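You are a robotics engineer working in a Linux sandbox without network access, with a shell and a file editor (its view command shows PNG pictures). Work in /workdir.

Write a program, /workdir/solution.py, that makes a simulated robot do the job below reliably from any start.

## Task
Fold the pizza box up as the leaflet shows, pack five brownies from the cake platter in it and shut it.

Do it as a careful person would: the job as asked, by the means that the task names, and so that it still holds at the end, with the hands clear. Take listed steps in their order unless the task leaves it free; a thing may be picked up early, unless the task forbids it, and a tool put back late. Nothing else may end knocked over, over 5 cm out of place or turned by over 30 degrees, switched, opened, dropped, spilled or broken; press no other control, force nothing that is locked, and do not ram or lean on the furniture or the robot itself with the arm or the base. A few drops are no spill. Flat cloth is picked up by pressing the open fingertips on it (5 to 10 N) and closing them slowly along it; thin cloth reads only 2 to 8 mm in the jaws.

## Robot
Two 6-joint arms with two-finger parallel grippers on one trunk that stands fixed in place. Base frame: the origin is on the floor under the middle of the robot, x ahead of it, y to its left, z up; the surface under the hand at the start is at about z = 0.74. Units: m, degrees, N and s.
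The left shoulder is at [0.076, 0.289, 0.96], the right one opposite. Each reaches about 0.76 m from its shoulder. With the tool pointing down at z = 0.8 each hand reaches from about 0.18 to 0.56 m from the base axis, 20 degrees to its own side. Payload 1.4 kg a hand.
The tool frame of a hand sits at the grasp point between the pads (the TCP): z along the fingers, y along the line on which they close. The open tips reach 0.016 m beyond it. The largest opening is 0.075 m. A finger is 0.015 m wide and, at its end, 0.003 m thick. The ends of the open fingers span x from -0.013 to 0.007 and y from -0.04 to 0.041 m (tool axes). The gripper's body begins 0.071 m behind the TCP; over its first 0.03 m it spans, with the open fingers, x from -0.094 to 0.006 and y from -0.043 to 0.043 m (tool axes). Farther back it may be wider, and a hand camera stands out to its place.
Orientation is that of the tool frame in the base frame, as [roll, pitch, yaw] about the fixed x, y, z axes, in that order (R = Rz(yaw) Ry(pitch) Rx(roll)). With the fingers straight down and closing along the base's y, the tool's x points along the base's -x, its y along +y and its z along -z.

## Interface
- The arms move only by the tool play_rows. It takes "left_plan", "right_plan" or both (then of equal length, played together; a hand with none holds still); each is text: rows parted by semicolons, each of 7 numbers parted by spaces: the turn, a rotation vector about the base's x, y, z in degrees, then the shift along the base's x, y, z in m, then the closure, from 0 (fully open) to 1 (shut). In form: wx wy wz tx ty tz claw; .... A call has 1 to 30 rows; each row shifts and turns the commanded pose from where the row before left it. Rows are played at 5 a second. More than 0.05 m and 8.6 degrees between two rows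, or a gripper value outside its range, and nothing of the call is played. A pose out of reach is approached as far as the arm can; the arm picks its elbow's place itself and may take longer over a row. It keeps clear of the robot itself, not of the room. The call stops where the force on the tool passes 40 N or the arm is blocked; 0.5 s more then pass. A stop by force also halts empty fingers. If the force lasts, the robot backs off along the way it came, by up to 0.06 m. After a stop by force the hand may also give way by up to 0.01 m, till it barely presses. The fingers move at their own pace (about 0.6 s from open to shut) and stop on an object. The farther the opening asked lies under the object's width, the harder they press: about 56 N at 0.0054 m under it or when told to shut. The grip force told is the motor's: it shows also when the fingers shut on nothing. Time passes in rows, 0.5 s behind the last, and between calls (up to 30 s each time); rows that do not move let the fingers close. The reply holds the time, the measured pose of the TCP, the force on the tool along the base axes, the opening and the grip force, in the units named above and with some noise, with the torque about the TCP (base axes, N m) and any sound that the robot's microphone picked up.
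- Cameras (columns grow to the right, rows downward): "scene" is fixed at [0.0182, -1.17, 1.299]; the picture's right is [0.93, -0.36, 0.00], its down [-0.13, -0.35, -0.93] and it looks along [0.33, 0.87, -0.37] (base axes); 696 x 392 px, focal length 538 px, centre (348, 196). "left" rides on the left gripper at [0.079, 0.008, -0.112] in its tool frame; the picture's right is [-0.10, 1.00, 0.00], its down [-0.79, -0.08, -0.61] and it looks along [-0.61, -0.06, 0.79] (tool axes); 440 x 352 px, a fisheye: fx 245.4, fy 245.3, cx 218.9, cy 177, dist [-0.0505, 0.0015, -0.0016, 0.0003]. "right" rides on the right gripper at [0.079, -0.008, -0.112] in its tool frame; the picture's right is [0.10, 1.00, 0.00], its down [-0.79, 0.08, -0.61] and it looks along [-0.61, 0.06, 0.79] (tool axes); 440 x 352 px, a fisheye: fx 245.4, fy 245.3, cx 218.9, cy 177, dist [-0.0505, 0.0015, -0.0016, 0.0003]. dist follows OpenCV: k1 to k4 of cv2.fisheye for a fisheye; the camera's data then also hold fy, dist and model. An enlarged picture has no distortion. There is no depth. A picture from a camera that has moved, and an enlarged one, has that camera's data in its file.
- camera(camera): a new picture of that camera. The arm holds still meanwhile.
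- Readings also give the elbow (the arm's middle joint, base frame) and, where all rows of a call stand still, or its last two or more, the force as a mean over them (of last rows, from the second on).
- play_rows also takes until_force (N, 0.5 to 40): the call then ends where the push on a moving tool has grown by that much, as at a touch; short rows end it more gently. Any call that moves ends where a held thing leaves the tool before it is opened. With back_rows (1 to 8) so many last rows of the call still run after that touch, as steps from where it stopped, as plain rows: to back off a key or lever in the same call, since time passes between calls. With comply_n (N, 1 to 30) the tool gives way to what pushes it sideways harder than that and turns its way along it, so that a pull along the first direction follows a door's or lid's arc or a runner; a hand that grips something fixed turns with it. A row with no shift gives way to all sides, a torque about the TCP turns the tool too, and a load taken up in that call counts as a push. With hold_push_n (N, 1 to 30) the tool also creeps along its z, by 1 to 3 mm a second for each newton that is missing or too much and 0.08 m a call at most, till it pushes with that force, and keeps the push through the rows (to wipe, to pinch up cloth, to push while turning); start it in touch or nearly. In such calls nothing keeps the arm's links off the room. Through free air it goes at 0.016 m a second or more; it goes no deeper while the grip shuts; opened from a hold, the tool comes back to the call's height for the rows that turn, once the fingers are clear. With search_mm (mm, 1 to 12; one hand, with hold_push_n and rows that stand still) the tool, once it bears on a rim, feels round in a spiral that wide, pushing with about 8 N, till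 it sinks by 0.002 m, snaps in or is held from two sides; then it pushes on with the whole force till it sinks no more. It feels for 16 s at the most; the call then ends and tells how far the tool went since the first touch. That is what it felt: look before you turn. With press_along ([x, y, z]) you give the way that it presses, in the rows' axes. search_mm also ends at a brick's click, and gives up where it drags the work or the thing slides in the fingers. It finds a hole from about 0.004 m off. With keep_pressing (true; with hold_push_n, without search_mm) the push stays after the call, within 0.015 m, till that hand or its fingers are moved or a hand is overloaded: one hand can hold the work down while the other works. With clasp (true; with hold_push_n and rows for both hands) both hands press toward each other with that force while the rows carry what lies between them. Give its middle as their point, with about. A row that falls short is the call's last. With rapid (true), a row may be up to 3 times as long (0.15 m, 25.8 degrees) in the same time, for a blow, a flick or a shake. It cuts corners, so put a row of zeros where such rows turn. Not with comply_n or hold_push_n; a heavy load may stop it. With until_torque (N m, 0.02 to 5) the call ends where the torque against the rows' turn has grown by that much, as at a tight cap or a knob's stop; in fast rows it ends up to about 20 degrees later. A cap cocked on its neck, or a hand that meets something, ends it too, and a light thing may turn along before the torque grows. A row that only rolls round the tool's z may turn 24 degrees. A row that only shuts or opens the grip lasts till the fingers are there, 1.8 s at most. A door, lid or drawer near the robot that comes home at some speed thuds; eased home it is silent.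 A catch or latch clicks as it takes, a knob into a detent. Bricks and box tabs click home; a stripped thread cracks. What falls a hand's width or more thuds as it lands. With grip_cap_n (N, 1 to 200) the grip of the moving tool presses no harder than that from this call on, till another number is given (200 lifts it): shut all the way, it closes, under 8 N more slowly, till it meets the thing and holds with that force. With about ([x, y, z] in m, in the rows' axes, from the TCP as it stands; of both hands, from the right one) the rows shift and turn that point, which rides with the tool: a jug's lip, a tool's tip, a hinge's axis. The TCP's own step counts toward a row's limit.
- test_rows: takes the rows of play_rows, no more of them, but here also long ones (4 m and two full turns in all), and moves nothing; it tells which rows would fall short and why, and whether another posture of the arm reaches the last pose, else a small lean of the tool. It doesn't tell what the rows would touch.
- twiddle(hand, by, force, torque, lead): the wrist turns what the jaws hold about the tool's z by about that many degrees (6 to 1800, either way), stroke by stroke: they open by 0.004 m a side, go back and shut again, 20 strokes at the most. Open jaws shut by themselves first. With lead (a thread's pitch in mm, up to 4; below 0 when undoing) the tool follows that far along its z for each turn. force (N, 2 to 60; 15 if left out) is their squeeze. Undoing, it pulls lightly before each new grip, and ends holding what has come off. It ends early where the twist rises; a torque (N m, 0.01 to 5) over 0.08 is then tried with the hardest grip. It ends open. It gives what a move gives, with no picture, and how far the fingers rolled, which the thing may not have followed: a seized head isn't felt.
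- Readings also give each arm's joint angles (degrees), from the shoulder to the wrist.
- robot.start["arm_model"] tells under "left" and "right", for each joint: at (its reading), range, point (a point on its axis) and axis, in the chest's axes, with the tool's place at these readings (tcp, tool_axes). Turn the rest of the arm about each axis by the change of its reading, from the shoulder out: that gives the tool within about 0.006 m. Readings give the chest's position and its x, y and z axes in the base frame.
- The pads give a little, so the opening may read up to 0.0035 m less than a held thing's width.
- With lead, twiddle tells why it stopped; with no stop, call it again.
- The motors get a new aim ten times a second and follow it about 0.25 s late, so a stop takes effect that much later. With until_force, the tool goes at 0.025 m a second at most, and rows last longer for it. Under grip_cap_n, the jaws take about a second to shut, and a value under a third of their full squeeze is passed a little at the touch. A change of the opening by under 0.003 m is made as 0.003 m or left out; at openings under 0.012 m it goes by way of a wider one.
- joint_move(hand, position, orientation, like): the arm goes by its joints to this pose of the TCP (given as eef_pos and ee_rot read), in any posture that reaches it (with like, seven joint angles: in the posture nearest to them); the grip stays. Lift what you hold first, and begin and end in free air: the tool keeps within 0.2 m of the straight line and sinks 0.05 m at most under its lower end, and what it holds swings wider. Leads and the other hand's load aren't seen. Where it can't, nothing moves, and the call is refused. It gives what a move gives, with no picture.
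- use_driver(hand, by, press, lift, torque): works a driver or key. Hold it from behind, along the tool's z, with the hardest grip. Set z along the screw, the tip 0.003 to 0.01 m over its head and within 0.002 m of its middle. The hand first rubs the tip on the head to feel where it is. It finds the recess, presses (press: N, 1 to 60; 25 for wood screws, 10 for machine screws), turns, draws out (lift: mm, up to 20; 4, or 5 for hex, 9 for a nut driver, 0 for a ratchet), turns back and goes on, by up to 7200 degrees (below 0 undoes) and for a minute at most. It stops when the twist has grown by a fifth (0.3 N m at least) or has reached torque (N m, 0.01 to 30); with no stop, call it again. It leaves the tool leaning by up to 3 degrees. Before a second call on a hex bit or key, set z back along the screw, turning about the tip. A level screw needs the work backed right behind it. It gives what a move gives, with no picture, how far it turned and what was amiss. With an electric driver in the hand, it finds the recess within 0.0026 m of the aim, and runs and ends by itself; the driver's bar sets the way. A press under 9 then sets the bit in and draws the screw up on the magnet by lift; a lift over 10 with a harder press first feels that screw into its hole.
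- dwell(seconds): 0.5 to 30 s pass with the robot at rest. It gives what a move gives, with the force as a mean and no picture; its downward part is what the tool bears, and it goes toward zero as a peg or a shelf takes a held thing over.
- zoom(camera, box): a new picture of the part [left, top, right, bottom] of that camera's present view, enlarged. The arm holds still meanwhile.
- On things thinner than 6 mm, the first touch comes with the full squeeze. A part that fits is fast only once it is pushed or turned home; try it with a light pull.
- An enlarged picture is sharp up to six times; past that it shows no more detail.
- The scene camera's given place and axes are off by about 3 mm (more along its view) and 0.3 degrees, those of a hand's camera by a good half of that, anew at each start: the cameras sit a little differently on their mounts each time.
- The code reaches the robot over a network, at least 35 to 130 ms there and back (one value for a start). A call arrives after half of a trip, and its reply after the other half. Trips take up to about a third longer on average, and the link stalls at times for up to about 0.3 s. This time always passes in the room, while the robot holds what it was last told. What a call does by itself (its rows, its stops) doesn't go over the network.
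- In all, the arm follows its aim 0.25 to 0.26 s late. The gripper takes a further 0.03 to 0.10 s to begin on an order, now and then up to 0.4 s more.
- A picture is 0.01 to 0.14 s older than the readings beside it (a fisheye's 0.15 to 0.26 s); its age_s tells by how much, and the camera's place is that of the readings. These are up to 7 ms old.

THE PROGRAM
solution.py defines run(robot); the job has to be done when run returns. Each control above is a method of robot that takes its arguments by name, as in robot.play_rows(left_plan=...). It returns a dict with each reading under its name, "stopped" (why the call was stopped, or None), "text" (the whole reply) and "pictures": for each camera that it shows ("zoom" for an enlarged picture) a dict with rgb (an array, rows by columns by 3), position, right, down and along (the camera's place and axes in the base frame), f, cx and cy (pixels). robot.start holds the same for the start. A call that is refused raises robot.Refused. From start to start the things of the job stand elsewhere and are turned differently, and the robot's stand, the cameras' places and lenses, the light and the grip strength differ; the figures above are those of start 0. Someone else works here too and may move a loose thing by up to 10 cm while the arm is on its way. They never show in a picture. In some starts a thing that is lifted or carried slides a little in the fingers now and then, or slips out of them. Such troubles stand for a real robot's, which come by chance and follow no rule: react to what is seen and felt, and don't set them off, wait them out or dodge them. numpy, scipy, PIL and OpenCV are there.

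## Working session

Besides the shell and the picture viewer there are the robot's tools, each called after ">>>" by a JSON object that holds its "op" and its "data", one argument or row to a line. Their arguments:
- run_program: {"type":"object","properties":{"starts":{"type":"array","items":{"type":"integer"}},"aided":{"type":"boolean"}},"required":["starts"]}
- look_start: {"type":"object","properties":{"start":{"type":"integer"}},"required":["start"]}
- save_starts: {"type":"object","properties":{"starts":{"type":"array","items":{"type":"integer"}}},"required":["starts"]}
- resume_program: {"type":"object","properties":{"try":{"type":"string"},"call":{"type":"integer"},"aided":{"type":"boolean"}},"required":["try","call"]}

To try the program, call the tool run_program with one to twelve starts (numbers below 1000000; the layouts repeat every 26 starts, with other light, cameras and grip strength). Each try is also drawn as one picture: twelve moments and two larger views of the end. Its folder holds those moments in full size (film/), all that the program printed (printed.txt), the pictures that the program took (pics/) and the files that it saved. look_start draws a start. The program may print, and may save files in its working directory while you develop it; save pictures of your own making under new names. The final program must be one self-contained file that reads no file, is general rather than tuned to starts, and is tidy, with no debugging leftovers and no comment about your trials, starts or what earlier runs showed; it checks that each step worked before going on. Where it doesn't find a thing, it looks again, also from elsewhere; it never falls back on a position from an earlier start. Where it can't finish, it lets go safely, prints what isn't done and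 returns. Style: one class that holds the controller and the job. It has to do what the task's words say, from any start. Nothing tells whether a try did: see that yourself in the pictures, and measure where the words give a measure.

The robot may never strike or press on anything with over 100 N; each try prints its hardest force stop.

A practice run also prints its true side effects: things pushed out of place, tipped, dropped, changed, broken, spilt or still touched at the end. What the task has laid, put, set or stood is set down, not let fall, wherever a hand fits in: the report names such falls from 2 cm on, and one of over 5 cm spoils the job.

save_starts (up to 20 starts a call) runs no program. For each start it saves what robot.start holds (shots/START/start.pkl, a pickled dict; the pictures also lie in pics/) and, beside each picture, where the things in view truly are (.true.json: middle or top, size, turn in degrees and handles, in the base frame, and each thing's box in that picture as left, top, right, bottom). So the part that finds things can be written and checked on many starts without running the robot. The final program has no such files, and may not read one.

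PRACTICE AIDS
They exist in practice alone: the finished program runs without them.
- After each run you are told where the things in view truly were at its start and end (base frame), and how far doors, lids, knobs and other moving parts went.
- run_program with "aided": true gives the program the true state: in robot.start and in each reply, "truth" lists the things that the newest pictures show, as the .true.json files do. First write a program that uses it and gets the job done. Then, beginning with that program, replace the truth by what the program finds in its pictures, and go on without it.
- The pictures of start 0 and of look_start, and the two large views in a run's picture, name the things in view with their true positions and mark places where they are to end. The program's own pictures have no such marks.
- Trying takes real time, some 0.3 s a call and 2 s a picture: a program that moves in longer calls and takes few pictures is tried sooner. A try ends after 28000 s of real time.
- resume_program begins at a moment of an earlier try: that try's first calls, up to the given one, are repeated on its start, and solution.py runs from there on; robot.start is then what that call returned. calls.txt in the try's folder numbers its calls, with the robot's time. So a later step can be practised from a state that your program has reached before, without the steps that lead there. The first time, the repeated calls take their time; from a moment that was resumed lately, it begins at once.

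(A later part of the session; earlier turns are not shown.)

>>> {"op": "run_program", "data": {
  "starts": [3,5,7,8,12,13,18,19,21,23],
  "aided": true
}}

```text
start 3: the program ran to its end; ended at 486 s after 242 calls; force stops 0; side effects: none; picture: runs/060_start3/film.png
truly, at the start (base frame, m): pizza box middle [0.379, -0.087, 0.741], turned 165.0 degrees; brownie middle [0.616, 0.11, 0.757], turned -87.0 degrees; pizza box inside top [0.379, -0.089, 0.743], turned 165.0 degrees; brownie middle [0.615, -0.2, 0.757], turned -87.0 degrees; brownie middle [0.615, -0.045, 0.757], turned -91.0 degrees; brownie middle [0.614, 0.033, 0.757], turned -92.0 degrees; brownie middle [0.616, -0.122, 0.757], turned -88.0 degrees; pizza box back wall middle [0.346, -0.21, 0.741], turned to -0.0 degrees (shut 90.0, open 0.0); pizza box right front ear middle [0.295, 0.068, 0.741], turned to -0.0 degrees (shut 90.0, open 0.0); pizza box lid middle [0.314, -0.328, 0.741], turned to -0.0 degrees (shut 90.0, open 0.0); pizza box right back ear middle [0.228, -0.177, 0.741], turned to 0.0 degrees (shut 90.0, open 0.0); pizza box inner wall middle [0.428, 0.091, 0.741], turned to 0.0 degrees (shut 90.0, open 0.0); pizza box wall top middle [0.42, 0.064, 0.741], turned to -0.0 degrees (shut 90.0, open 0.0); pizza box front wall middle [0.413, 0.036, 0.741], turned to -0.0 degrees (shut 90.0, open 0.0); pizza box left back ear middle [0.464, -0.242, 0.741], turned to 0.0 degrees (shut 90.0, open 0.0); pizza box right lid wing middle [0.205, -0.302, 0.741], turned to 0.0 degrees (shut 90.0, open 0.0)
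truly, at the end (base frame, m): pizza box middle [0.378, 0.006, 0.741], turned 180.0 degrees; brownie middle [0.616, 0.11, 0.757], turned -87.0 degrees; pizza box inside top [0.378, 0.004, 0.743], turned 180.0 degrees; brownie middle [0.615, -0.2, 0.757], turned -87.0 degrees; brownie middle [0.615, -0.045, 0.757], turned -91.0 degrees; brownie middle [0.614, 0.033, 0.757], turned -92.0 degrees; brownie middle [0.616, -0.122, 0.757], turned -88.0 degrees; pizza box inner wall middle [0.378, 0.115, 0.799], turned to 70.5 degrees (shut 90.0, open 0.0); pizza box right front ear middle [0.304, 0.111, 0.773], turned to 78.3 degrees (shut 90.0, open 0.0); pizza box wall top middle [0.378, 0.138, 0.786], turned to 33.8 degrees (shut 90.0, open 0.0); pizza box right side middle [0.275, 0.007, 0.767], turned to 77.4 degrees (shut 90.0, open 0.0); pizza box front wall middle [0.378, 0.123, 0.762], turned to 53.2 degrees (shut 90.0, open 0.0); pizza box left front ear middle [0.452, 0.11, 0.773], turned to 78.3 degrees (shut 90.0, open 0.0); pizza box lid flap middle [0.375, -0.361, 0.742], turned to 0.0 degrees (shut 90.0, open 0.0); pizza box right back ear middle [0.303, -0.093, 0.773], turned to 86.8 degrees (shut 90.0, open 0.0); pizza box left side middle [0.48, 0.005, 0.767], turned to 77.4 degrees (shut 90.0, open 0.0)
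truly, parts that move: pizza box back wall turns from 90 (shut) to 0 (open) degrees: -0 at the start, -1.9 to 1.5 on the way, 0 at the end; pizza box right front ear turns from 90 (shut) to 0 (open) degrees: -0 at the start, -14 to 125.7 on the way, 78.3 at the end; pizza box lid turns from 90 (shut) to 0 (open) degrees: -0 at the start, -0.1 to 0.1 on the way, -0 at the end; pizza box right back ear turns from 90 (shut) to 0 (open) degrees: 0 at the start, -14 to 167 on the way, 86.8 at the end; pizza box inner wall turns from 90 (shut) to 0 (open) degrees: 0 at the start, 0 to 121.6 on the way, 70.5 at the end; pizza box wall top turns from 90 (shut) to 0 (open) degrees: -0 at the start, -0 to 61.3 on the way, 33.8 at the end; pizza box front wall turns from 90 (shut) to 0 (open) degrees: -0 at the start, -0.1 to 95.1 on the way, 53.2 at the end; pizza box left back ear turns from 90 (shut) to 0 (open) degrees: 0 at the start, -14.2 to 167.3 on the way, 86.9 at the end
stage1 #15 t22; stage2 #85 t162; stage3 #129 t247; stage4 #170 t322; roll #200 t396; roll #236 t475; GIVEUP two rolls failed
MARK end #242 t486 nFE=78 nBE=87 IW=70 WT=34 FW=53 fBE=87 nS=77 fFE=78 fS=77;

start 5: the program ran to its end; ended at 421 s after 215 calls; force stops 0; side effects: none; picture: runs/060_start5/film.png
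truly, at the start (base frame, m): pizza box middle [0.426, -0.003, 0.741], turned -179.0 degrees; brownie middle [0.616, 0.11, 0.757], turned -87.0 degrees; pizza box inside top [0.426, -0.005, 0.743], turned -179.0 degrees; brownie middle [0.616, -0.122, 0.757], turned -88.0 degrees; brownie middle [0.615, -0.2, 0.757], turned -87.0 degrees; brownie middle [0.614, 0.033, 0.757], turned -92.0 degrees; brownie middle [0.615, -0.045, 0.757], turned -91.0 degrees; pizza box right back ear middle [0.307, -0.133, 0.741], turned to 0.0 degrees (shut 90.0, open 0.0); pizza box right front ear middle [0.3, 0.121, 0.741], turned to -0.0 degrees (shut 90.0, open 0.0); pizza box right lid wing middle [0.32, -0.259, 0.741], turned to 0.0 degrees (shut 90.0, open 0.0); pizza box right side middle [0.303, -0.006, 0.741], turned to 0.0 degrees (shut 90.0, open 0.0); pizza box back wall middle [0.429, -0.13, 0.741], turned to -0.0 degrees (shut 90.0, open 0.0); pizza box lid middle [0.432, -0.252, 0.741], turned to 0.0 degrees (shut 90.0, open 0.0); pizza box front wall middle [0.422, 0.124, 0.741], turned to -0.0 degrees (shut 90.0, open 0.0); pizza box wall top middle [0.422, 0.153, 0.741], turned to -0.0 degrees (shut 90.0, open 0.0); pizza box inner wall middle [0.421, 0.181, 0.741], turned to 0.0 degrees (shut 90.0, open 0.0)
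truly, at the end (base frame, m): pizza box middle [0.386, -0.002, 0.741], turned 180.0 degrees; brownie middle [0.616, 0.11, 0.757], turned -87.0 degrees; pizza box inside top [0.386, -0.004, 0.743], turned 180.0 degrees; brownie middle [0.616, -0.122, 0.757], turned -88.0 degrees; brownie middle [0.614, 0.033, 0.757], turned -92.0 degrees; brownie middle [0.615, -0.045, 0.757], turned -91.0 degrees; pizza box inner wall middle [0.387, 0.128, 0.811], turned to 34.5 degrees (shut 90.0, open 0.0); pizza box right front ear middle [0.308, 0.106, 0.775], turned to 72.0 degrees (shut 90.0, open 0.0); pizza box wall top middle [0.387, 0.133, 0.784], turned to 20.5 degrees (shut 90.0, open 0.0); pizza box front wall middle [0.387, 0.116, 0.761], turned to 50.3 degrees (shut 90.0, open 0.0); pizza box right side middle [0.281, -0.001, 0.766], turned to 70.4 degrees (shut 90.0, open 0.0); pizza box left front ear middle [0.466, 0.105, 0.775], turned to 72.3 degrees (shut 90.0, open 0.0); pizza box lid flap middle [0.383, -0.369, 0.742], turned to 0.0 degrees (shut 90.0, open 0.0); pizza box right back ear middle [0.307, -0.102, 0.775], turned to 85.6 degrees (shut 90.0, open 0.0); pizza box left side middle [0.491, -0.003, 0.766], turned to 70.3 degrees (shut 90.0, open 0.0); pizza box right lid wing middle [0.272, -0.254, 0.742], turned to 0.6 degrees (shut 90.0, open 0.0)
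truly, parts that move: pizza box right back ear turns from 90 (shut) to 0 (open) degrees: 0 at the start, -13.8 to 165.2 on the way, 85.6 at the end; pizza box right front ear turns from 90 (shut) to 0 (open) degrees: -0 at the start, -13.6 to 129.2 on the way, 72 at the end; pizza box right lid wing turns from 90 (shut) to 0 (open) degrees: 0 at the start, 0 to 0.6 on the way, 0.6 at the end; pizza box right side turns from 90 (shut) to 0 (open) degrees: 0 at the start, 0 to 143.6 on the way, 70.4 at the end; pizza box back wall turns from 90 (shut) to 0 (open) degrees: -0 at the start, -0.8 to 0.5 on the way, 0 at the end; pizza box lid turns from 90 (shut) to 0 (open) degrees: 0 at the start, -0.1 to 0.2 on the way, -0 at the end; pizza box front wall turns from 90 (shut) to 0 (open) degrees: -0 at the start, -0.1 to 93.3 on the way, 50.3 at the end; pizza box wall top turns from 90 (shut) to 0 (open) degrees: -0 at the start, -2.5 to 78.4 on the way, 20.5 at the end
stage1 #15 t22; stage2 #97 t174; stage3 #119 t217; stage4 #153 t276; roll #183 t348; roll #209 t410; GIVEUP two rolls failed
MARK end #215 t421 nBE=86 nFE=72 nS=70 FW=50 WT=20 IW=34 fFE=72 fS=70 fBE=87;

start 7: the program ran to its end; ended at 479 s after 243 calls; force stops 0; side effects: none; picture: runs/060_start7/film.png
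truly, at the start (base frame, m): pizza box middle [0.446, 0.147, 0.741], turned 180.0 degrees; brownie middle [0.666, -0.022, 0.757], turned -88.0 degrees; pizza box inside top [0.446, 0.145, 0.743], turned 180.0 degrees; brownie middle [0.664, 0.133, 0.757], turned -92.0 degrees; brownie middle [0.666, 0.21, 0.757], turned -87.0 degrees; brownie middle [0.665, -0.1, 0.757], turned -87.0 degrees; brownie middle [0.665, 0.055, 0.757], turned -91.0 degrees; pizza box right front ear middle [0.325, 0.275, 0.741], turned to -0.0 degrees (shut 90.0, open 0.0); pizza box right lid wing middle [0.334, -0.105, 0.741], turned to 0.0 degrees (shut 90.0, open 0.0); pizza box right side middle [0.324, 0.147, 0.741], turned to 0.0 degrees (shut 90.0, open 0.0); pizza box right back ear middle [0.324, 0.021, 0.741], turned to 0.0 degrees (shut 90.0, open 0.0); pizza box front wall middle [0.447, 0.274, 0.741], turned to -0.0 degrees (shut 90.0, open 0.0); pizza box wall top middle [0.447, 0.303, 0.741], turned to -0.0 degrees (shut 90.0, open 0.0); pizza box inner wall middle [0.447, 0.332, 0.741], turned to 0.0 degrees (shut 90.0, open 0.0); pizza box lid middle [0.446, -0.102, 0.741], turned to 0.0 degrees (shut 90.0, open 0.0); pizza box back wall middle [0.446, 0.02, 0.741], turned to -0.0 degrees (shut 90.0, open 0.0)
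truly, at the end (base frame, m): pizza box middle [0.373, -0.004, 0.741], turned 178.0 degrees; brownie middle [0.667, -0.022, 0.757], turned -88.0 degrees; pizza box inside top [0.372, -0.005, 0.743], turned 178.0 degrees; brownie middle [0.666, 0.133, 0.757], turned -92.0 degrees; brownie middle [0.668, 0.21, 0.757], turned -87.0 degrees; brownie middle [0.665, -0.1, 0.757], turned -87.0 degrees; brownie middle [0.666, 0.055, 0.757], turned -91.0 degrees; pizza box inner wall middle [0.377, 0.175, 0.762], turned to 3.2 degrees (shut 90.0, open 0.0); pizza box left front ear middle [0.455, 0.105, 0.774], turned to 65.4 degrees (shut 90.0, open 0.0); pizza box wall top middle [0.377, 0.152, 0.746], turned to 28.9 degrees (shut 90.0, open 0.0); pizza box front wall middle [0.376, 0.124, 0.743], turned to 3.1 degrees (shut 90.0, open 0.0); pizza box right front ear middle [0.296, 0.11, 0.774], turned to 61.9 degrees (shut 90.0, open 0.0); pizza box lid flap middle [0.363, -0.37, 0.742], turned to 0.0 degrees (shut 90.0, open 0.0); pizza box left side middle [0.477, -0.007, 0.766], turned to 71.5 degrees (shut 90.0, open 0.0); pizza box right side middle [0.268, -0.001, 0.766], turned to 72.2 degrees (shut 90.0, open 0.0); pizza box right lid wing middle [0.254, -0.253, 0.742], turned to 0.0 degrees (shut 90.0, open 0.0)
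truly, parts that move: pizza box right front ear turns from 90 (shut) to 0 (open) degrees: -0 at the start, -14.5 to 121.5 on the way, 61.9 at the end; pizza box right lid wing turns from 90 (shut) to 0 (open) degrees: 0 at the start, 0 to 0 on the way, 0 at the end; pizza box right side turns from 90 (shut) to 0 (open) degrees: 0 at the start, 0 to 141.6 on the way, 72.2 at the end; pizza box right back ear turns from 90 (shut) to 0 (open) degrees: 0 at the start, -14.5 to 167.6 on the way, 87.4 at the end; pizza box front wall turns from 90 (shut) to 0 (open) degrees: -0 at the start, -0.1 to 3.8 on the way, 3.1 at the end; pizza box wall top turns from 90 (shut) to 0 (open) degrees: -0 at the start, -0.1 to 51.4 on the way, 28.9 at the end; pizza box inner wall turns from 90 (shut) to 0 (open) degrees: 0 at the start, 0 to 17.2 on the way, 3.2 at the end; pizza box lid turns from 90 (shut) to 0 (open) degrees: 0 at the start, 0 to 0.2 on the way, -0 at the end
stage1 #15 t24; stage2 #139 t271; stage3 #161 t316; stage4 #202 t390; roll #225 t449; GIVEUP the box is not to be seen
MARK end #243 t479 nFE=62 nS=72 nBE=87 FW=3 WT=29 IW=3 fFE=65 fS=72 fBE=88;

start 8: the program ran to its end; ended at 483 s after 252 calls; force stops 0; side effects: none; picture: runs/060_start8/film.png
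truly, at the start (base frame, m): pizza box middle [0.287, -0.085, 0.741], turned 171.0 degrees; brownie middle [0.514, -0.017, 0.757], turned -92.0 degrees; pizza box inside top [0.286, -0.087, 0.743], turned 171.0 degrees; brownie middle [0.515, -0.095, 0.757], turned -91.0 degrees; brownie middle [0.516, 0.06, 0.757], turned -87.0 degrees; brownie middle [0.516, -0.172, 0.757], turned -88.0 degrees; brownie middle [0.515, -0.25, 0.757], turned -87.0 degrees; pizza box wall top middle [0.311, 0.069, 0.741], turned to -0.0 degrees (shut 90.0, open 0.0); pizza box front wall middle [0.306, 0.04, 0.741], turned to -0.0 degrees (shut 90.0, open 0.0); pizza box inner wall middle [0.315, 0.097, 0.741], turned to 0.0 degrees (shut 90.0, open 0.0); pizza box right front ear middle [0.186, 0.06, 0.741], turned to -0.0 degrees (shut 90.0, open 0.0); pizza box left front ear middle [0.427, 0.022, 0.741], turned to -0.0 degrees (shut 90.0, open 0.0); pizza box right side middle [0.166, -0.066, 0.741], turned to 0.0 degrees (shut 90.0, open 0.0); pizza box back wall middle [0.267, -0.211, 0.741], turned to -0.0 degrees (shut 90.0, open 0.0); pizza box left side middle [0.407, -0.104, 0.741], turned to 0.0 degrees (shut 90.0, open 0.0); pizza box left back ear middle [0.387, -0.23, 0.741], turned to 0.0 degrees (shut 90.0, open 0.0)
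truly, at the end (base frame, m): pizza box middle [0.332, 0.001, 0.742], turned 173.0 degrees; brownie middle [0.514, -0.018, 0.757], turned -92.0 degrees; pizza box inside top [0.332, 0.0, 0.743], turned 173.0 degrees; brownie middle [0.515, -0.095, 0.757], turned -91.0 degrees; brownie middle [0.516, 0.06, 0.757], turned -87.0 degrees; brownie middle [0.516, -0.173, 0.757], turned -88.0 degrees; brownie middle [0.515, -0.25, 0.757], turned -87.0 degrees; pizza box inner wall middle [0.353, 0.179, 0.76], turned to 1.1 degrees (shut 90.0, open 0.0); pizza box right front ear middle [0.269, 0.119, 0.772], turned to 66.8 degrees (shut 90.0, open 0.0); pizza box wall top middle [0.35, 0.156, 0.744], turned to 33.9 degrees (shut 90.0, open 0.0); pizza box lid flap middle [0.291, -0.363, 0.742], turned to 0.0 degrees (shut 90.0, open 0.0); pizza box front wall middle [0.347, 0.128, 0.742], turned to 0.5 degrees (shut 90.0, open 0.0); pizza box left front ear middle [0.421, 0.102, 0.773], turned to 66.9 degrees (shut 90.0, open 0.0); pizza box lid middle [0.304, -0.246, 0.742], turned to -0.0 degrees (shut 90.0, open 0.0); pizza box left lid wing middle [0.415, -0.263, 0.742], turned to 0.9 degrees (shut 90.0, open 0.0); pizza box right side middle [0.231, 0.013, 0.767], turned to 76.9 degrees (shut 90.0, open 0.0)
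truly, parts that move: pizza box wall top turns from 90 (shut) to 0 (open) degrees: -0 at the start, -0.8 to 45.5 on the way, 33.9 at the end; pizza box front wall turns from 90 (shut) to 0 (open) degrees: -0 at the start, -0.1 to 1.3 on the way, 0.5 at the end; pizza box inner wall turns from 90 (shut) to 0 (open) degrees: 0 at the start, -0.1 to 15.5 on the way, 1.1 at the end; pizza box right front ear turns from 90 (shut) to 0 (open) degrees: -0 at the start, -14.3 to 130 on the way, 66.8 at the end; pizza box left front ear turns from 90 (shut) to 0 (open) degrees: -0 at the start, -14.3 to 130.8 on the way, 66.9 at the end; pizza box right side turns from 90 (shut) to 0 (open) degrees: 0 at the start, 0 to 143.7 on the way, 76.9 at the end; pizza box back wall turns from 90 (shut) to 0 (open) degrees: -0 at the start, -1.3 to 1.7 on the way, 0 at the end; pizza box left side turns from 90 (shut) to 0 (open) degrees: 0 at the start, 0 to 144.7 on the way, 76.6 at the end
stage1 #17 t23; stage2 #122 t217; stage3 #132 t240; stage4 #193 t345; roll #214 t399; roll #244 t470; GIVEUP two rolls failed
MARK end #252 t483 WT=34 nFE=67 fFE=67 nS=77 fS=77 fBE=87 nBE=84;

start 12: the program ran to its end; ended at 398 s after 199 calls; force stops 0; side effects: none; picture: runs/060_start12/film.png
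truly, at the start (base frame, m): pizza box middle [0.377, 0.054, 0.741], turned -174.0 degrees; brownie middle [0.566, 0.21, 0.757], turned -87.0 degrees; pizza box inside top [0.377, 0.052, 0.743], turned -174.0 degrees; brownie middle [0.564, 0.133, 0.757], turned -92.0 degrees; brownie middle [0.566, -0.022, 0.757], turned -88.0 degrees; brownie middle [0.565, -0.1, 0.757], turned -87.0 degrees; brownie middle [0.565, 0.055, 0.757], turned -91.0 degrees; pizza box right back ear middle [0.268, -0.084, 0.741], turned to 0.0 degrees (shut 90.0, open 0.0); pizza box right lid wing middle [0.29, -0.209, 0.741], turned to 0.0 degrees (shut 90.0, open 0.0); pizza box back wall middle [0.389, -0.073, 0.741], turned to -0.0 degrees (shut 90.0, open 0.0); pizza box right side middle [0.255, 0.042, 0.741], turned to 0.0 degrees (shut 90.0, open 0.0); pizza box lid middle [0.401, -0.194, 0.741], turned to 0.0 degrees (shut 90.0, open 0.0); pizza box left back ear middle [0.511, -0.06, 0.741], turned to 0.0 degrees (shut 90.0, open 0.0); pizza box left lid wing middle [0.513, -0.186, 0.741], turned to 0.0 degrees (shut 90.0, open 0.0); pizza box lid flap middle [0.413, -0.311, 0.741], turned to 0.0 degrees (shut 90.0, open 0.0); pizza box right front ear middle [0.243, 0.169, 0.741], turned to -0.0 degrees (shut 90.0, open 0.0)
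truly, at the end (base frame, m): pizza box middle [0.384, 0.012, 0.742], turned -176.0 degrees; brownie middle [0.566, 0.21, 0.757], turned -87.0 degrees; pizza box inside top [0.384, 0.01, 0.743], turned -176.0 degrees; brownie middle [0.564, 0.133, 0.757], turned -92.0 degrees; brownie middle [0.566, -0.022, 0.757], turned -88.0 degrees; brownie middle [0.565, -0.1, 0.757], turned -87.0 degrees; brownie middle [0.565, 0.055, 0.757], turned -91.0 degrees; pizza box wall top middle [0.378, 0.11, 0.793], turned to 89.3 degrees (shut 90.0, open 0.0); pizza box inner wall middle [0.378, 0.107, 0.767], turned to 89.9 degrees (shut 90.0, open 0.0); pizza box front wall middle [0.377, 0.114, 0.767], turned to 89.4 degrees (shut 90.0, open 0.0); pizza box right side middle [0.287, 0.006, 0.767], turned to 89.2 degrees (shut 90.0, open 0.0); pizza box left side middle [0.481, 0.018, 0.767], turned to 89.2 degrees (shut 90.0, open 0.0); pizza box right back ear middle [0.322, -0.093, 0.767], turned to 85.0 degrees (shut 90.0, open 0.0); pizza box left back ear middle [0.459, -0.082, 0.767], turned to 89.8 degrees (shut 90.0, open 0.0); cake platter middle [0.565, 0.055, 0.743], turned -90.0 degrees; pizza box back wall middle [0.392, -0.115, 0.742], turned to -0.0 degrees (shut 90.0, open 0.0)
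truly, parts that move: pizza box right back ear turns from 90 (shut) to 0 (open) degrees: 0 at the start, -12.8 to 162.6 on the way, 85 at the end; pizza box right lid wing turns from 90 (shut) to 0 (open) degrees: 0 at the start, 0 to 0.5 on the way, 0.5 at the end; pizza box back wall turns from 90 (shut) to 0 (open) degrees: -0 at the start, -2.1 to 0.2 on the way, -0 at the end; pizza box right side turns from 90 (shut) to 0 (open) degrees: 0 at the start, 0 to 143.1 on the way, 89.2 at the end; pizza box lid turns from 90 (shut) to 0 (open) degrees: 0 at the start, -0.2 to 0 on the way, -0 at the end; pizza box left back ear turns from 90 (shut) to 0 (open) degrees: 0 at the start, -12.2 to 172 on the way, 89.8 at the end; pizza box left lid wing turns from 90 (shut) to 0 (open) degrees: 0 at the start, 0 to 0.8 on the way, 0.8 at the end; pizza box lid flap turns from 90 (shut) to 0 (open) degrees: 0 at the start, 0 to 0 on the way, 0 at the end
stage1 #15 t25; stage2 #84 t158; stage3 #105 t204; stage4 #152 t291; roll #186 t372; stage5 #199 t398; MARK end #199 t398 nBE=85 nS=89 fBE=90 nFE=90 IW=90 WT=89 FW=89 fS=89 fFE=90;

start 13: the program ran to its end; ended at 293 s after 154 calls; force stops 1, the hardest at 40 N; side effects: bake box left side is still touched; picture: runs/060_start13/film.png
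truly, at the start (base frame, m): pizza box middle [0.476, -0.11, 0.741], turned 174.0 degrees; brownie middle [0.716, -0.172, 0.757], turned -88.0 degrees; pizza box inside top [0.475, -0.112, 0.743], turned 174.0 degrees; brownie middle [0.714, -0.017, 0.757], turned -92.0 degrees; brownie middle [0.715, -0.25, 0.757], turned -87.0 degrees; brownie middle [0.716, 0.06, 0.757], turned -87.0 degrees; brownie middle [0.715, -0.095, 0.757], turned -91.0 degrees; pizza box right back ear middle [0.342, -0.224, 0.741], turned to 0.0 degrees (shut 90.0, open 0.0); pizza box right side middle [0.354, -0.098, 0.741], turned to 0.0 degrees (shut 90.0, open 0.0); pizza box right lid wing middle [0.339, -0.351, 0.741], turned to 0.0 degrees (shut 90.0, open 0.0); pizza box back wall middle [0.463, -0.237, 0.741], turned to -0.0 degrees (shut 90.0, open 0.0); pizza box right front ear middle [0.367, 0.029, 0.741], turned to -0.0 degrees (shut 90.0, open 0.0); pizza box lid middle [0.451, -0.358, 0.741], turned to 0.0 degrees (shut 90.0, open 0.0); pizza box inner wall middle [0.494, 0.074, 0.741], turned to 0.0 degrees (shut 90.0, open 0.0); pizza box wall top middle [0.491, 0.045, 0.741], turned to -0.0 degrees (shut 90.0, open 0.0); pizza box front wall middle [0.488, 0.017, 0.741], turned to -0.0 degrees (shut 90.0, open 0.0)
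truly, at the end (base frame, m): pizza box middle [0.214, 0.042, 0.107], turned -12.0 degrees; brownie middle [0.716, -0.172, 0.757], turned -88.0 degrees; pizza box inside top [0.213, 0.041, 0.106], turned -12.0 degrees; brownie middle [0.714, -0.017, 0.757], turned -92.0 degrees; brownie middle [0.715, -0.25, 0.757], turned -87.0 degrees; brownie middle [0.716, 0.06, 0.757], turned -87.0 degrees; brownie middle [0.715, -0.095, 0.757], turned -91.0 degrees
truly, parts that move: pizza box right back ear turns from 90 (shut) to 0 (open) degrees: 0 at the start, -10.5 to 0 on the way, -1 at the end; pizza box right side turns from 90 (shut) to 0 (open) degrees: 0 at the start, 0 to 141.8 on the way, 74.3 at the end; pizza box right lid wing turns from 90 (shut) to 0 (open) degrees: 0 at the start, 0 to 0 on the way, 0 at the end; pizza box back wall turns from 90 (shut) to 0 (open) degrees: -0 at the start, -0 to 1 on the way, 0 at the end; pizza box right front ear turns from 90 (shut) to 0 (open) degrees: -0 at the start, -10.3 to -0 on the way, -0.9 at the end; pizza box lid turns from 90 (shut) to 0 (open) degrees: 0 at the start, -0.1 to 0 on the way, -0.1 at the end; pizza box inner wall turns from 90 (shut) to 0 (open) degrees: 0 at the start, 0 to 0 on the way, 0 at the end; pizza box wall top turns from 90 (shut) to 0 (open) degrees: -0 at the start, -0 to -0 on the way, -0 at the end
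stage1 #15 t21; GIVEUP the box is not to be seen
MARK end #154 t293 nS=74 fS=59;

start 18: the program ran to its end; ended at 479 s after 241 calls; force stops 0; side effects: none; picture: runs/060_start18/film.png
truly, at the start (base frame, m): pizza box middle [0.406, 0.026, 0.741], turned 170.0 degrees; brownie middle [0.61, -0.141, 0.757], turned -87.0 degrees; pizza box inside top [0.406, 0.024, 0.743], turned 170.0 degrees; brownie middle [0.61, 0.014, 0.757], turned -91.0 degrees; brownie middle [0.611, 0.169, 0.757], turned -87.0 degrees; brownie middle [0.609, 0.092, 0.757], turned -92.0 degrees; brownie middle [0.611, -0.063, 0.757], turned -88.0 degrees; pizza box right front ear middle [0.307, 0.172, 0.741], turned to -0.0 degrees (shut 90.0, open 0.0); pizza box lid middle [0.364, -0.22, 0.741], turned to 0.0 degrees (shut 90.0, open 0.0); pizza box back wall middle [0.385, -0.1, 0.741], turned to -0.0 degrees (shut 90.0, open 0.0); pizza box right side middle [0.286, 0.046, 0.741], turned to 0.0 degrees (shut 90.0, open 0.0); pizza box front wall middle [0.428, 0.151, 0.741], turned to -0.0 degrees (shut 90.0, open 0.0); pizza box right lid wing middle [0.253, -0.205, 0.741], turned to 0.0 degrees (shut 90.0, open 0.0); pizza box right back ear middle [0.265, -0.079, 0.741], turned to 0.0 degrees (shut 90.0, open 0.0); pizza box wall top middle [0.433, 0.18, 0.741], turned to -0.0 degrees (shut 90.0, open 0.0); pizza box left lid wing middle [0.474, -0.242, 0.741], turned to 0.0 degrees (shut 90.0, open 0.0)
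truly, at the end (base frame, m): pizza box middle [0.405, -0.019, 0.741], turned 179.0 degrees; brownie middle [0.61, -0.141, 0.757], turned -87.0 degrees; pizza box inside top [0.405, -0.02, 0.743], turned 179.0 degrees; brownie middle [0.611, 0.014, 0.757], turned -91.0 degrees; brownie middle [0.612, 0.169, 0.757], turned -87.0 degrees; brownie middle [0.61, 0.092, 0.757], turned -92.0 degrees; brownie middle [0.611, -0.063, 0.757], turned -88.0 degrees; pizza box right front ear middle [0.334, 0.087, 0.772], turned to 78.7 degrees (shut 90.0, open 0.0); pizza box inner wall middle [0.408, 0.091, 0.798], turned to 66.9 degrees (shut 90.0, open 0.0); pizza box right side middle [0.304, -0.016, 0.767], turned to 78.4 degrees (shut 90.0, open 0.0); pizza box front wall middle [0.408, 0.099, 0.762], turned to 52.4 degrees (shut 90.0, open 0.0); pizza box lid flap middle [0.396, -0.385, 0.742], turned to 0.0 degrees (shut 90.0, open 0.0); pizza box left front ear middle [0.481, 0.083, 0.772], turned to 78.7 degrees (shut 90.0, open 0.0); pizza box right back ear middle [0.329, -0.117, 0.772], turned to 85.6 degrees (shut 90.0, open 0.0); pizza box right lid wing middle [0.287, -0.268, 0.742], turned to 0.0 degrees (shut 90.0, open 0.0); pizza box left side middle [0.507, -0.021, 0.767], turned to 78.4 degrees (shut 90.0, open 0.0)
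truly, parts that move: pizza box right front ear turns from 90 (shut) to 0 (open) degrees: -0 at the start, -13.7 to 133.6 on the way, 78.7 at the end; pizza box lid turns from 90 (shut) to 0 (open) degrees: 0 at the start, 0 to 0 on the way, -0 at the end; pizza box back wall turns from 90 (shut) to 0 (open) degrees: -0 at the start, -0.4 to 0.5 on the way, 0 at the end; pizza box right side turns from 90 (shut) to 0 (open) degrees: 0 at the start, 0 to 143.7 on the way, 78.4 at the end; pizza box front wall turns from 90 (shut) to 0 (open) degrees: -0 at the start, -0 to 93.5 on the way, 52.4 at the end; pizza box right lid wing turns from 90 (shut) to 0 (open) degrees: 0 at the start, 0 to 0 on the way, 0 at the end; pizza box right back ear turns from 90 (shut) to 0 (open) degrees: 0 at the start, -13.8 to 165.1 on the way, 85.6 at the end; pizza box wall top turns from 90 (shut) to 0 (open) degrees: -0 at the start, -0 to 77.9 on the way, 38.7 at the end
stage1 #15 t22; stage2 #115 t212; stage3 #133 t250; stage4 #175 t324; roll #206 t399; roll #235 t468; GIVEUP two rolls failed
MARK end #241 t479 nFE=79 nS=78 FW=52 nBE=86 WT=39 IW=67 fFE=79 fS=78 fBE=86;

start 19: the program ran to its end; ended at 439 s after 215 calls; force stops 1, the hardest at 40 N; side effects: none; picture: runs/060_start19/film.png
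truly, at the start (base frame, m): pizza box middle [0.327, -0.082, 0.741], turned 174.0 degrees; brownie middle [0.566, -0.122, 0.757], turned -88.0 degrees; pizza box inside top [0.327, -0.084, 0.743], turned 174.0 degrees; brownie middle [0.565, -0.2, 0.757], turned -87.0 degrees; brownie middle [0.566, 0.11, 0.757], turned -87.0 degrees; brownie middle [0.564, 0.033, 0.757], turned -92.0 degrees; brownie middle [0.565, -0.045, 0.757], turned -91.0 degrees; pizza box right front ear middle [0.219, 0.057, 0.741], turned to -0.0 degrees (shut 90.0, open 0.0); pizza box front wall middle [0.341, 0.044, 0.741], turned to -0.0 degrees (shut 90.0, open 0.0); pizza box wall top middle [0.344, 0.073, 0.741], turned to -0.0 degrees (shut 90.0, open 0.0); pizza box inner wall middle [0.347, 0.101, 0.741], turned to 0.0 degrees (shut 90.0, open 0.0); pizza box back wall middle [0.314, -0.209, 0.741], turned to -0.0 degrees (shut 90.0, open 0.0); pizza box right side middle [0.206, -0.07, 0.741], turned to 0.0 degrees (shut 90.0, open 0.0); pizza box right back ear middle [0.193, -0.196, 0.741], turned to 0.0 degrees (shut 90.0, open 0.0); pizza box left front ear middle [0.462, 0.032, 0.741], turned to -0.0 degrees (shut 90.0, open 0.0); pizza box left back ear middle [0.435, -0.221, 0.741], turned to 0.0 degrees (shut 90.0, open 0.0)
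truly, at the end (base frame, m): pizza box middle [0.381, -0.006, 0.742], turned 178.0 degrees; brownie middle [0.566, -0.122, 0.757], turned -88.0 degrees; pizza box inside top [0.381, -0.007, 0.743], turned 178.0 degrees; brownie middle [0.565, -0.2, 0.757], turned -87.0 degrees; brownie middle [0.566, 0.11, 0.757], turned -87.0 degrees; brownie middle [0.564, 0.033, 0.757], turned -92.0 degrees; brownie middle [0.565, -0.045, 0.757], turned -91.0 degrees; pizza box wall top middle [0.384, 0.093, 0.793], turned to 87.9 degrees (shut 90.0, open 0.0); pizza box inner wall middle [0.384, 0.089, 0.768], turned to 91.3 degrees (shut 90.0, open 0.0); pizza box front wall middle [0.385, 0.096, 0.767], turned to 89.4 degrees (shut 90.0, open 0.0); pizza box right side middle [0.284, -0.003, 0.767], turned to 89.1 degrees (shut 90.0, open 0.0); pizza box left side middle [0.478, -0.009, 0.767], turned to 89.1 degrees (shut 90.0, open 0.0); pizza box right back ear middle [0.31, -0.105, 0.767], turned to 83.7 degrees (shut 90.0, open 0.0); pizza box left back ear middle [0.447, -0.108, 0.767], turned to 86.2 degrees (shut 90.0, open 0.0); pizza box lid flap middle [0.37, -0.372, 0.742], turned to 0.1 degrees (shut 90.0, open 0.0); pizza box back wall middle [0.377, -0.133, 0.742], turned to -0.0 degrees (shut 90.0, open 0.0)
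truly, parts that move: pizza box right front ear turns from 90 (shut) to 0 (open) degrees: -0 at the start, -12.2 to 130.5 on the way, 89.6 at the end; pizza box front wall turns from 90 (shut) to 0 (open) degrees: -0 at the start, -0 to 92.4 on the way, 89.4 at the end; pizza box wall top turns from 90 (shut) to 0 (open) degrees: -0 at the start, -0 to 87.9 on the way, 87.9 at the end; pizza box inner wall turns from 90 (shut) to 0 (open) degrees: 0 at the start, 0 to 113.3 on the way, 91.3 at the end; pizza box back wall turns from 90 (shut) to 0 (open) degrees: -0 at the start, -2.5 to 0.8 on the way, -0 at the end; pizza box right side turns from 90 (shut) to 0 (open) degrees: 0 at the start, 0 to 142.8 on the way, 89.1 at the end; pizza box right back ear turns from 90 (shut) to 0 (open) degrees: 0 at the start, -12.1 to 161.1 on the way, 83.7 at the end; pizza box left front ear turns from 90 (shut) to 0 (open) degrees: -0 at the start, -14.1 to 132.8 on the way, 89.6 at the end
stage1 #15 t22; stage2 #74 t135; stage3 #84 t158; stage4 #126 t235; roll #155 t307; roll #201 t412; stage5 #215 t439; MARK end #215 t439 nFE=90 FW=89 WT=88 IW=91 nS=89 nBE=84 fFE=90 fBE=86 fS=89;

start 21: the program ran to its end; ended at 437 s after 209 calls; force stops 0; side effects: none; picture: runs/060_start21/film.png
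truly, at the start (base frame, m): pizza box middle [0.449, -0.026, 0.741], turned -179.0 degrees; brownie middle [0.664, -0.017, 0.757], turned -92.0 degrees; pizza box inside top [0.449, -0.028, 0.743], turned -179.0 degrees; brownie middle [0.666, 0.06, 0.757], turned -87.0 degrees; brownie middle [0.665, -0.25, 0.757], turned -87.0 degrees; brownie middle [0.665, -0.095, 0.757], turned -91.0 degrees; brownie middle [0.666, -0.172, 0.757], turned -88.0 degrees; pizza box right back ear middle [0.328, -0.154, 0.741], turned to 0.0 degrees (shut 90.0, open 0.0); pizza box right front ear middle [0.326, 0.1, 0.741], turned to -0.0 degrees (shut 90.0, open 0.0); pizza box right lid wing middle [0.339, -0.28, 0.741], turned to 0.0 degrees (shut 90.0, open 0.0); pizza box right side middle [0.327, -0.028, 0.741], turned to 0.0 degrees (shut 90.0, open 0.0); pizza box back wall middle [0.45, -0.154, 0.741], turned to -0.0 degrees (shut 90.0, open 0.0); pizza box front wall middle [0.448, 0.101, 0.741], turned to -0.0 degrees (shut 90.0, open 0.0); pizza box wall top middle [0.447, 0.13, 0.741], turned to -0.0 degrees (shut 90.0, open 0.0); pizza box lid middle [0.451, -0.276, 0.741], turned to 0.0 degrees (shut 90.0, open 0.0); pizza box inner wall middle [0.447, 0.158, 0.741], turned to 0.0 degrees (shut 90.0, open 0.0)
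truly, at the end (base frame, m): pizza box middle [0.384, 0.004, 0.741], turned -179.0 degrees; brownie middle [0.664, -0.017, 0.757], turned -92.0 degrees; pizza box inside top [0.384, 0.002, 0.743], turned -179.0 degrees; brownie middle [0.666, 0.06, 0.757], turned -87.0 degrees; brownie middle [0.665, -0.25, 0.757], turned -87.0 degrees; brownie middle [0.665, -0.095, 0.757], turned -91.0 degrees; brownie middle [0.666, -0.172, 0.757], turned -88.0 degrees; pizza box right front ear middle [0.299, 0.094, 0.778], turned to 102.3 degrees (shut 90.0, open 0.0); pizza box inner wall middle [0.382, 0.11, 0.8], turned to 90.4 degrees (shut 90.0, open 0.0); pizza box wall top middle [0.382, 0.133, 0.788], turned to 12.0 degrees (shut 90.0, open 0.0); pizza box front wall middle [0.382, 0.119, 0.763], turned to 58.5 degrees (shut 90.0, open 0.0); pizza box right side middle [0.275, 0.002, 0.764], turned to 61.3 degrees (shut 90.0, open 0.0); pizza box left front ear middle [0.466, 0.097, 0.778], turned to 102.3 degrees (shut 90.0, open 0.0); pizza box lid flap middle [0.39, -0.363, 0.742], turned to 0.0 degrees (shut 90.0, open 0.0); pizza box right back ear middle [0.302, -0.098, 0.778], turned to 86.2 degrees (shut 90.0, open 0.0); pizza box left side middle [0.493, 0.005, 0.764], turned to 61.3 degrees (shut 90.0, open 0.0)
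truly, parts that move: pizza box right back ear turns from 90 (shut) to 0 (open) degrees: 0 at the start, -13.4 to 166.8 on the way, 86.2 at the end; pizza box right front ear turns from 90 (shut) to 0 (open) degrees: -0 at the start, -13.2 to 159.5 on the way, 102.3 at the end; pizza box right lid wing turns from 90 (shut) to 0 (open) degrees: 0 at the start, 0 to 0 on the way, 0 at the end; pizza box right side turns from 90 (shut) to 0 (open) degrees: 0 at the start, 0 to 143.5 on the way, 61.3 at the end; pizza box back wall turns from 90 (shut) to 0 (open) degrees: -0 at the start, -0.2 to 0.4 on the way, 0 at the end; pizza box front wall turns from 90 (shut) to 0 (open) degrees: -0 at the start, -0.1 to 113.7 on the way, 58.5 at the end; pizza box wall top turns from 90 (shut) to 0 (open) degrees: -0 at the start, -0 to 25.9 on the way, 12 at the end; pizza box lid turns from 90 (shut) to 0 (open) degrees: 0 at the start, -0.1 to 0 on the way, -0 at the end
stage1 #15 t22; stage2 #81 t152; stage3 #103 t196; stage4 #145 t270; roll #171 t353; roll #203 t426; GIVEUP two rolls failed
MARK end #209 t437 nBE=86 nFE=102 nS=61 FW=58 WT=12 IW=90 fFE=102 fS=61 fBE=86;

start 23: the program ran to its end; ended at 14 s after 12 calls; force stops 0; side effects: none; picture: runs/060_start23/film.png
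truly, at the start (base frame, m): pizza box middle [0.452, 0.036, 0.741], turned 173.0 degrees; brownie middle [0.664, 0.133, 0.757], turned -92.0 degrees; pizza box inside top [0.451, 0.034, 0.743], turned 173.0 degrees; brownie middle [0.665, 0.055, 0.757], turned -91.0 degrees; brownie middle [0.666, -0.022, 0.757], turned -88.0 degrees; brownie middle [0.666, 0.21, 0.757], turned -87.0 degrees; brownie middle [0.665, -0.1, 0.757], turned -87.0 degrees; pizza box right front ear middle [0.345, 0.176, 0.741], turned to -0.0 degrees (shut 90.0, open 0.0); pizza box right back ear middle [0.316, -0.076, 0.741], turned to 0.0 degrees (shut 90.0, open 0.0); pizza box right side middle [0.33, 0.05, 0.741], turned to 0.0 degrees (shut 90.0, open 0.0); pizza box right lid wing middle [0.311, -0.202, 0.741], turned to 0.0 degrees (shut 90.0, open 0.0); pizza box front wall middle [0.466, 0.162, 0.741], turned to -0.0 degrees (shut 90.0, open 0.0); pizza box wall top middle [0.47, 0.191, 0.741], turned to -0.0 degrees (shut 90.0, open 0.0); pizza box inner wall middle [0.473, 0.219, 0.741], turned to 0.0 degrees (shut 90.0, open 0.0); pizza box back wall middle [0.437, -0.091, 0.741], turned to -0.0 degrees (shut 90.0, open 0.0); pizza box lid middle [0.423, -0.212, 0.741], turned to 0.0 degrees (shut 90.0, open 0.0)
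truly, at the end (base frame, m): pizza box middle [0.452, 0.036, 0.741], turned 173.0 degrees; brownie middle [0.664, 0.133, 0.757], turned -92.0 degrees; pizza box inside top [0.451, 0.034, 0.743], turned 173.0 degrees; brownie middle [0.665, 0.055, 0.757], turned -91.0 degrees; brownie middle [0.666, -0.022, 0.757], turned -88.0 degrees; brownie middle [0.666, 0.21, 0.757], turned -87.0 degrees; brownie middle [0.665, -0.1, 0.757], turned -87.0 degrees; pizza box right front ear middle [0.345, 0.176, 0.741], turned to -0.0 degrees (shut 90.0, open 0.0); pizza box wall top middle [0.47, 0.191, 0.741], turned to -0.0 degrees (shut 90.0, open 0.0); pizza box front wall middle [0.466, 0.162, 0.741], turned to -0.0 degrees (shut 90.0, open 0.0); pizza box inner wall middle [0.473, 0.219, 0.741], turned to 0.0 degrees (shut 90.0, open 0.0); pizza box right side middle [0.33, 0.05, 0.741], turned to 0.0 degrees (shut 90.0, open 0.0); pizza box left front ear middle [0.587, 0.148, 0.741], turned to -0.0 degrees (shut 90.0, open 0.0); pizza box lid flap middle [0.409, -0.329, 0.741], turned to 0.0 degrees (shut 90.0, open 0.0); pizza box left side middle [0.573, 0.022, 0.741], turned to 0.0 degrees (shut 90.0, open 0.0); pizza box right lid wing middle [0.311, -0.202, 0.741], turned to 0.0 degrees (shut 90.0, open 0.0)
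truly, parts that move: pizza box right front ear turns from 90 (shut) to 0 (open) degrees: -0 at the start, -0 to -0 on the way, -0 at the end; pizza box right back ear turns from 90 (shut) to 0 (open) degrees: 0 at the start, 0 to 0 on the way, 0 at the end; pizza box right side turns from 90 (shut) to 0 (open) degrees: 0 at the start, 0 to 0 on the way, 0 at the end; pizza box right lid wing turns from 90 (shut) to 0 (open) degrees: 0 at the start, 0 to 0 on the way, 0 at the end; pizza box front wall turns from 90 (shut) to 0 (open) degrees: -0 at the start, -0 to -0 on the way, -0 at the end; pizza box wall top turns from 90 (shut) to 0 (open) degrees: -0 at the start, -0 to -0 on the way, -0 at the end; pizza box inner wall turns from 90 (shut) to 0 (open) degrees: 0 at the start, 0 to 0 on the way, 0 at the end; pizza box back wall turns from 90 (shut) to 0 (open) degrees: -0 at the start, -0 to -0 on the way, -0 at the end
GIVEUP the box is not to be seen
MARK end #12 t14 ;
```

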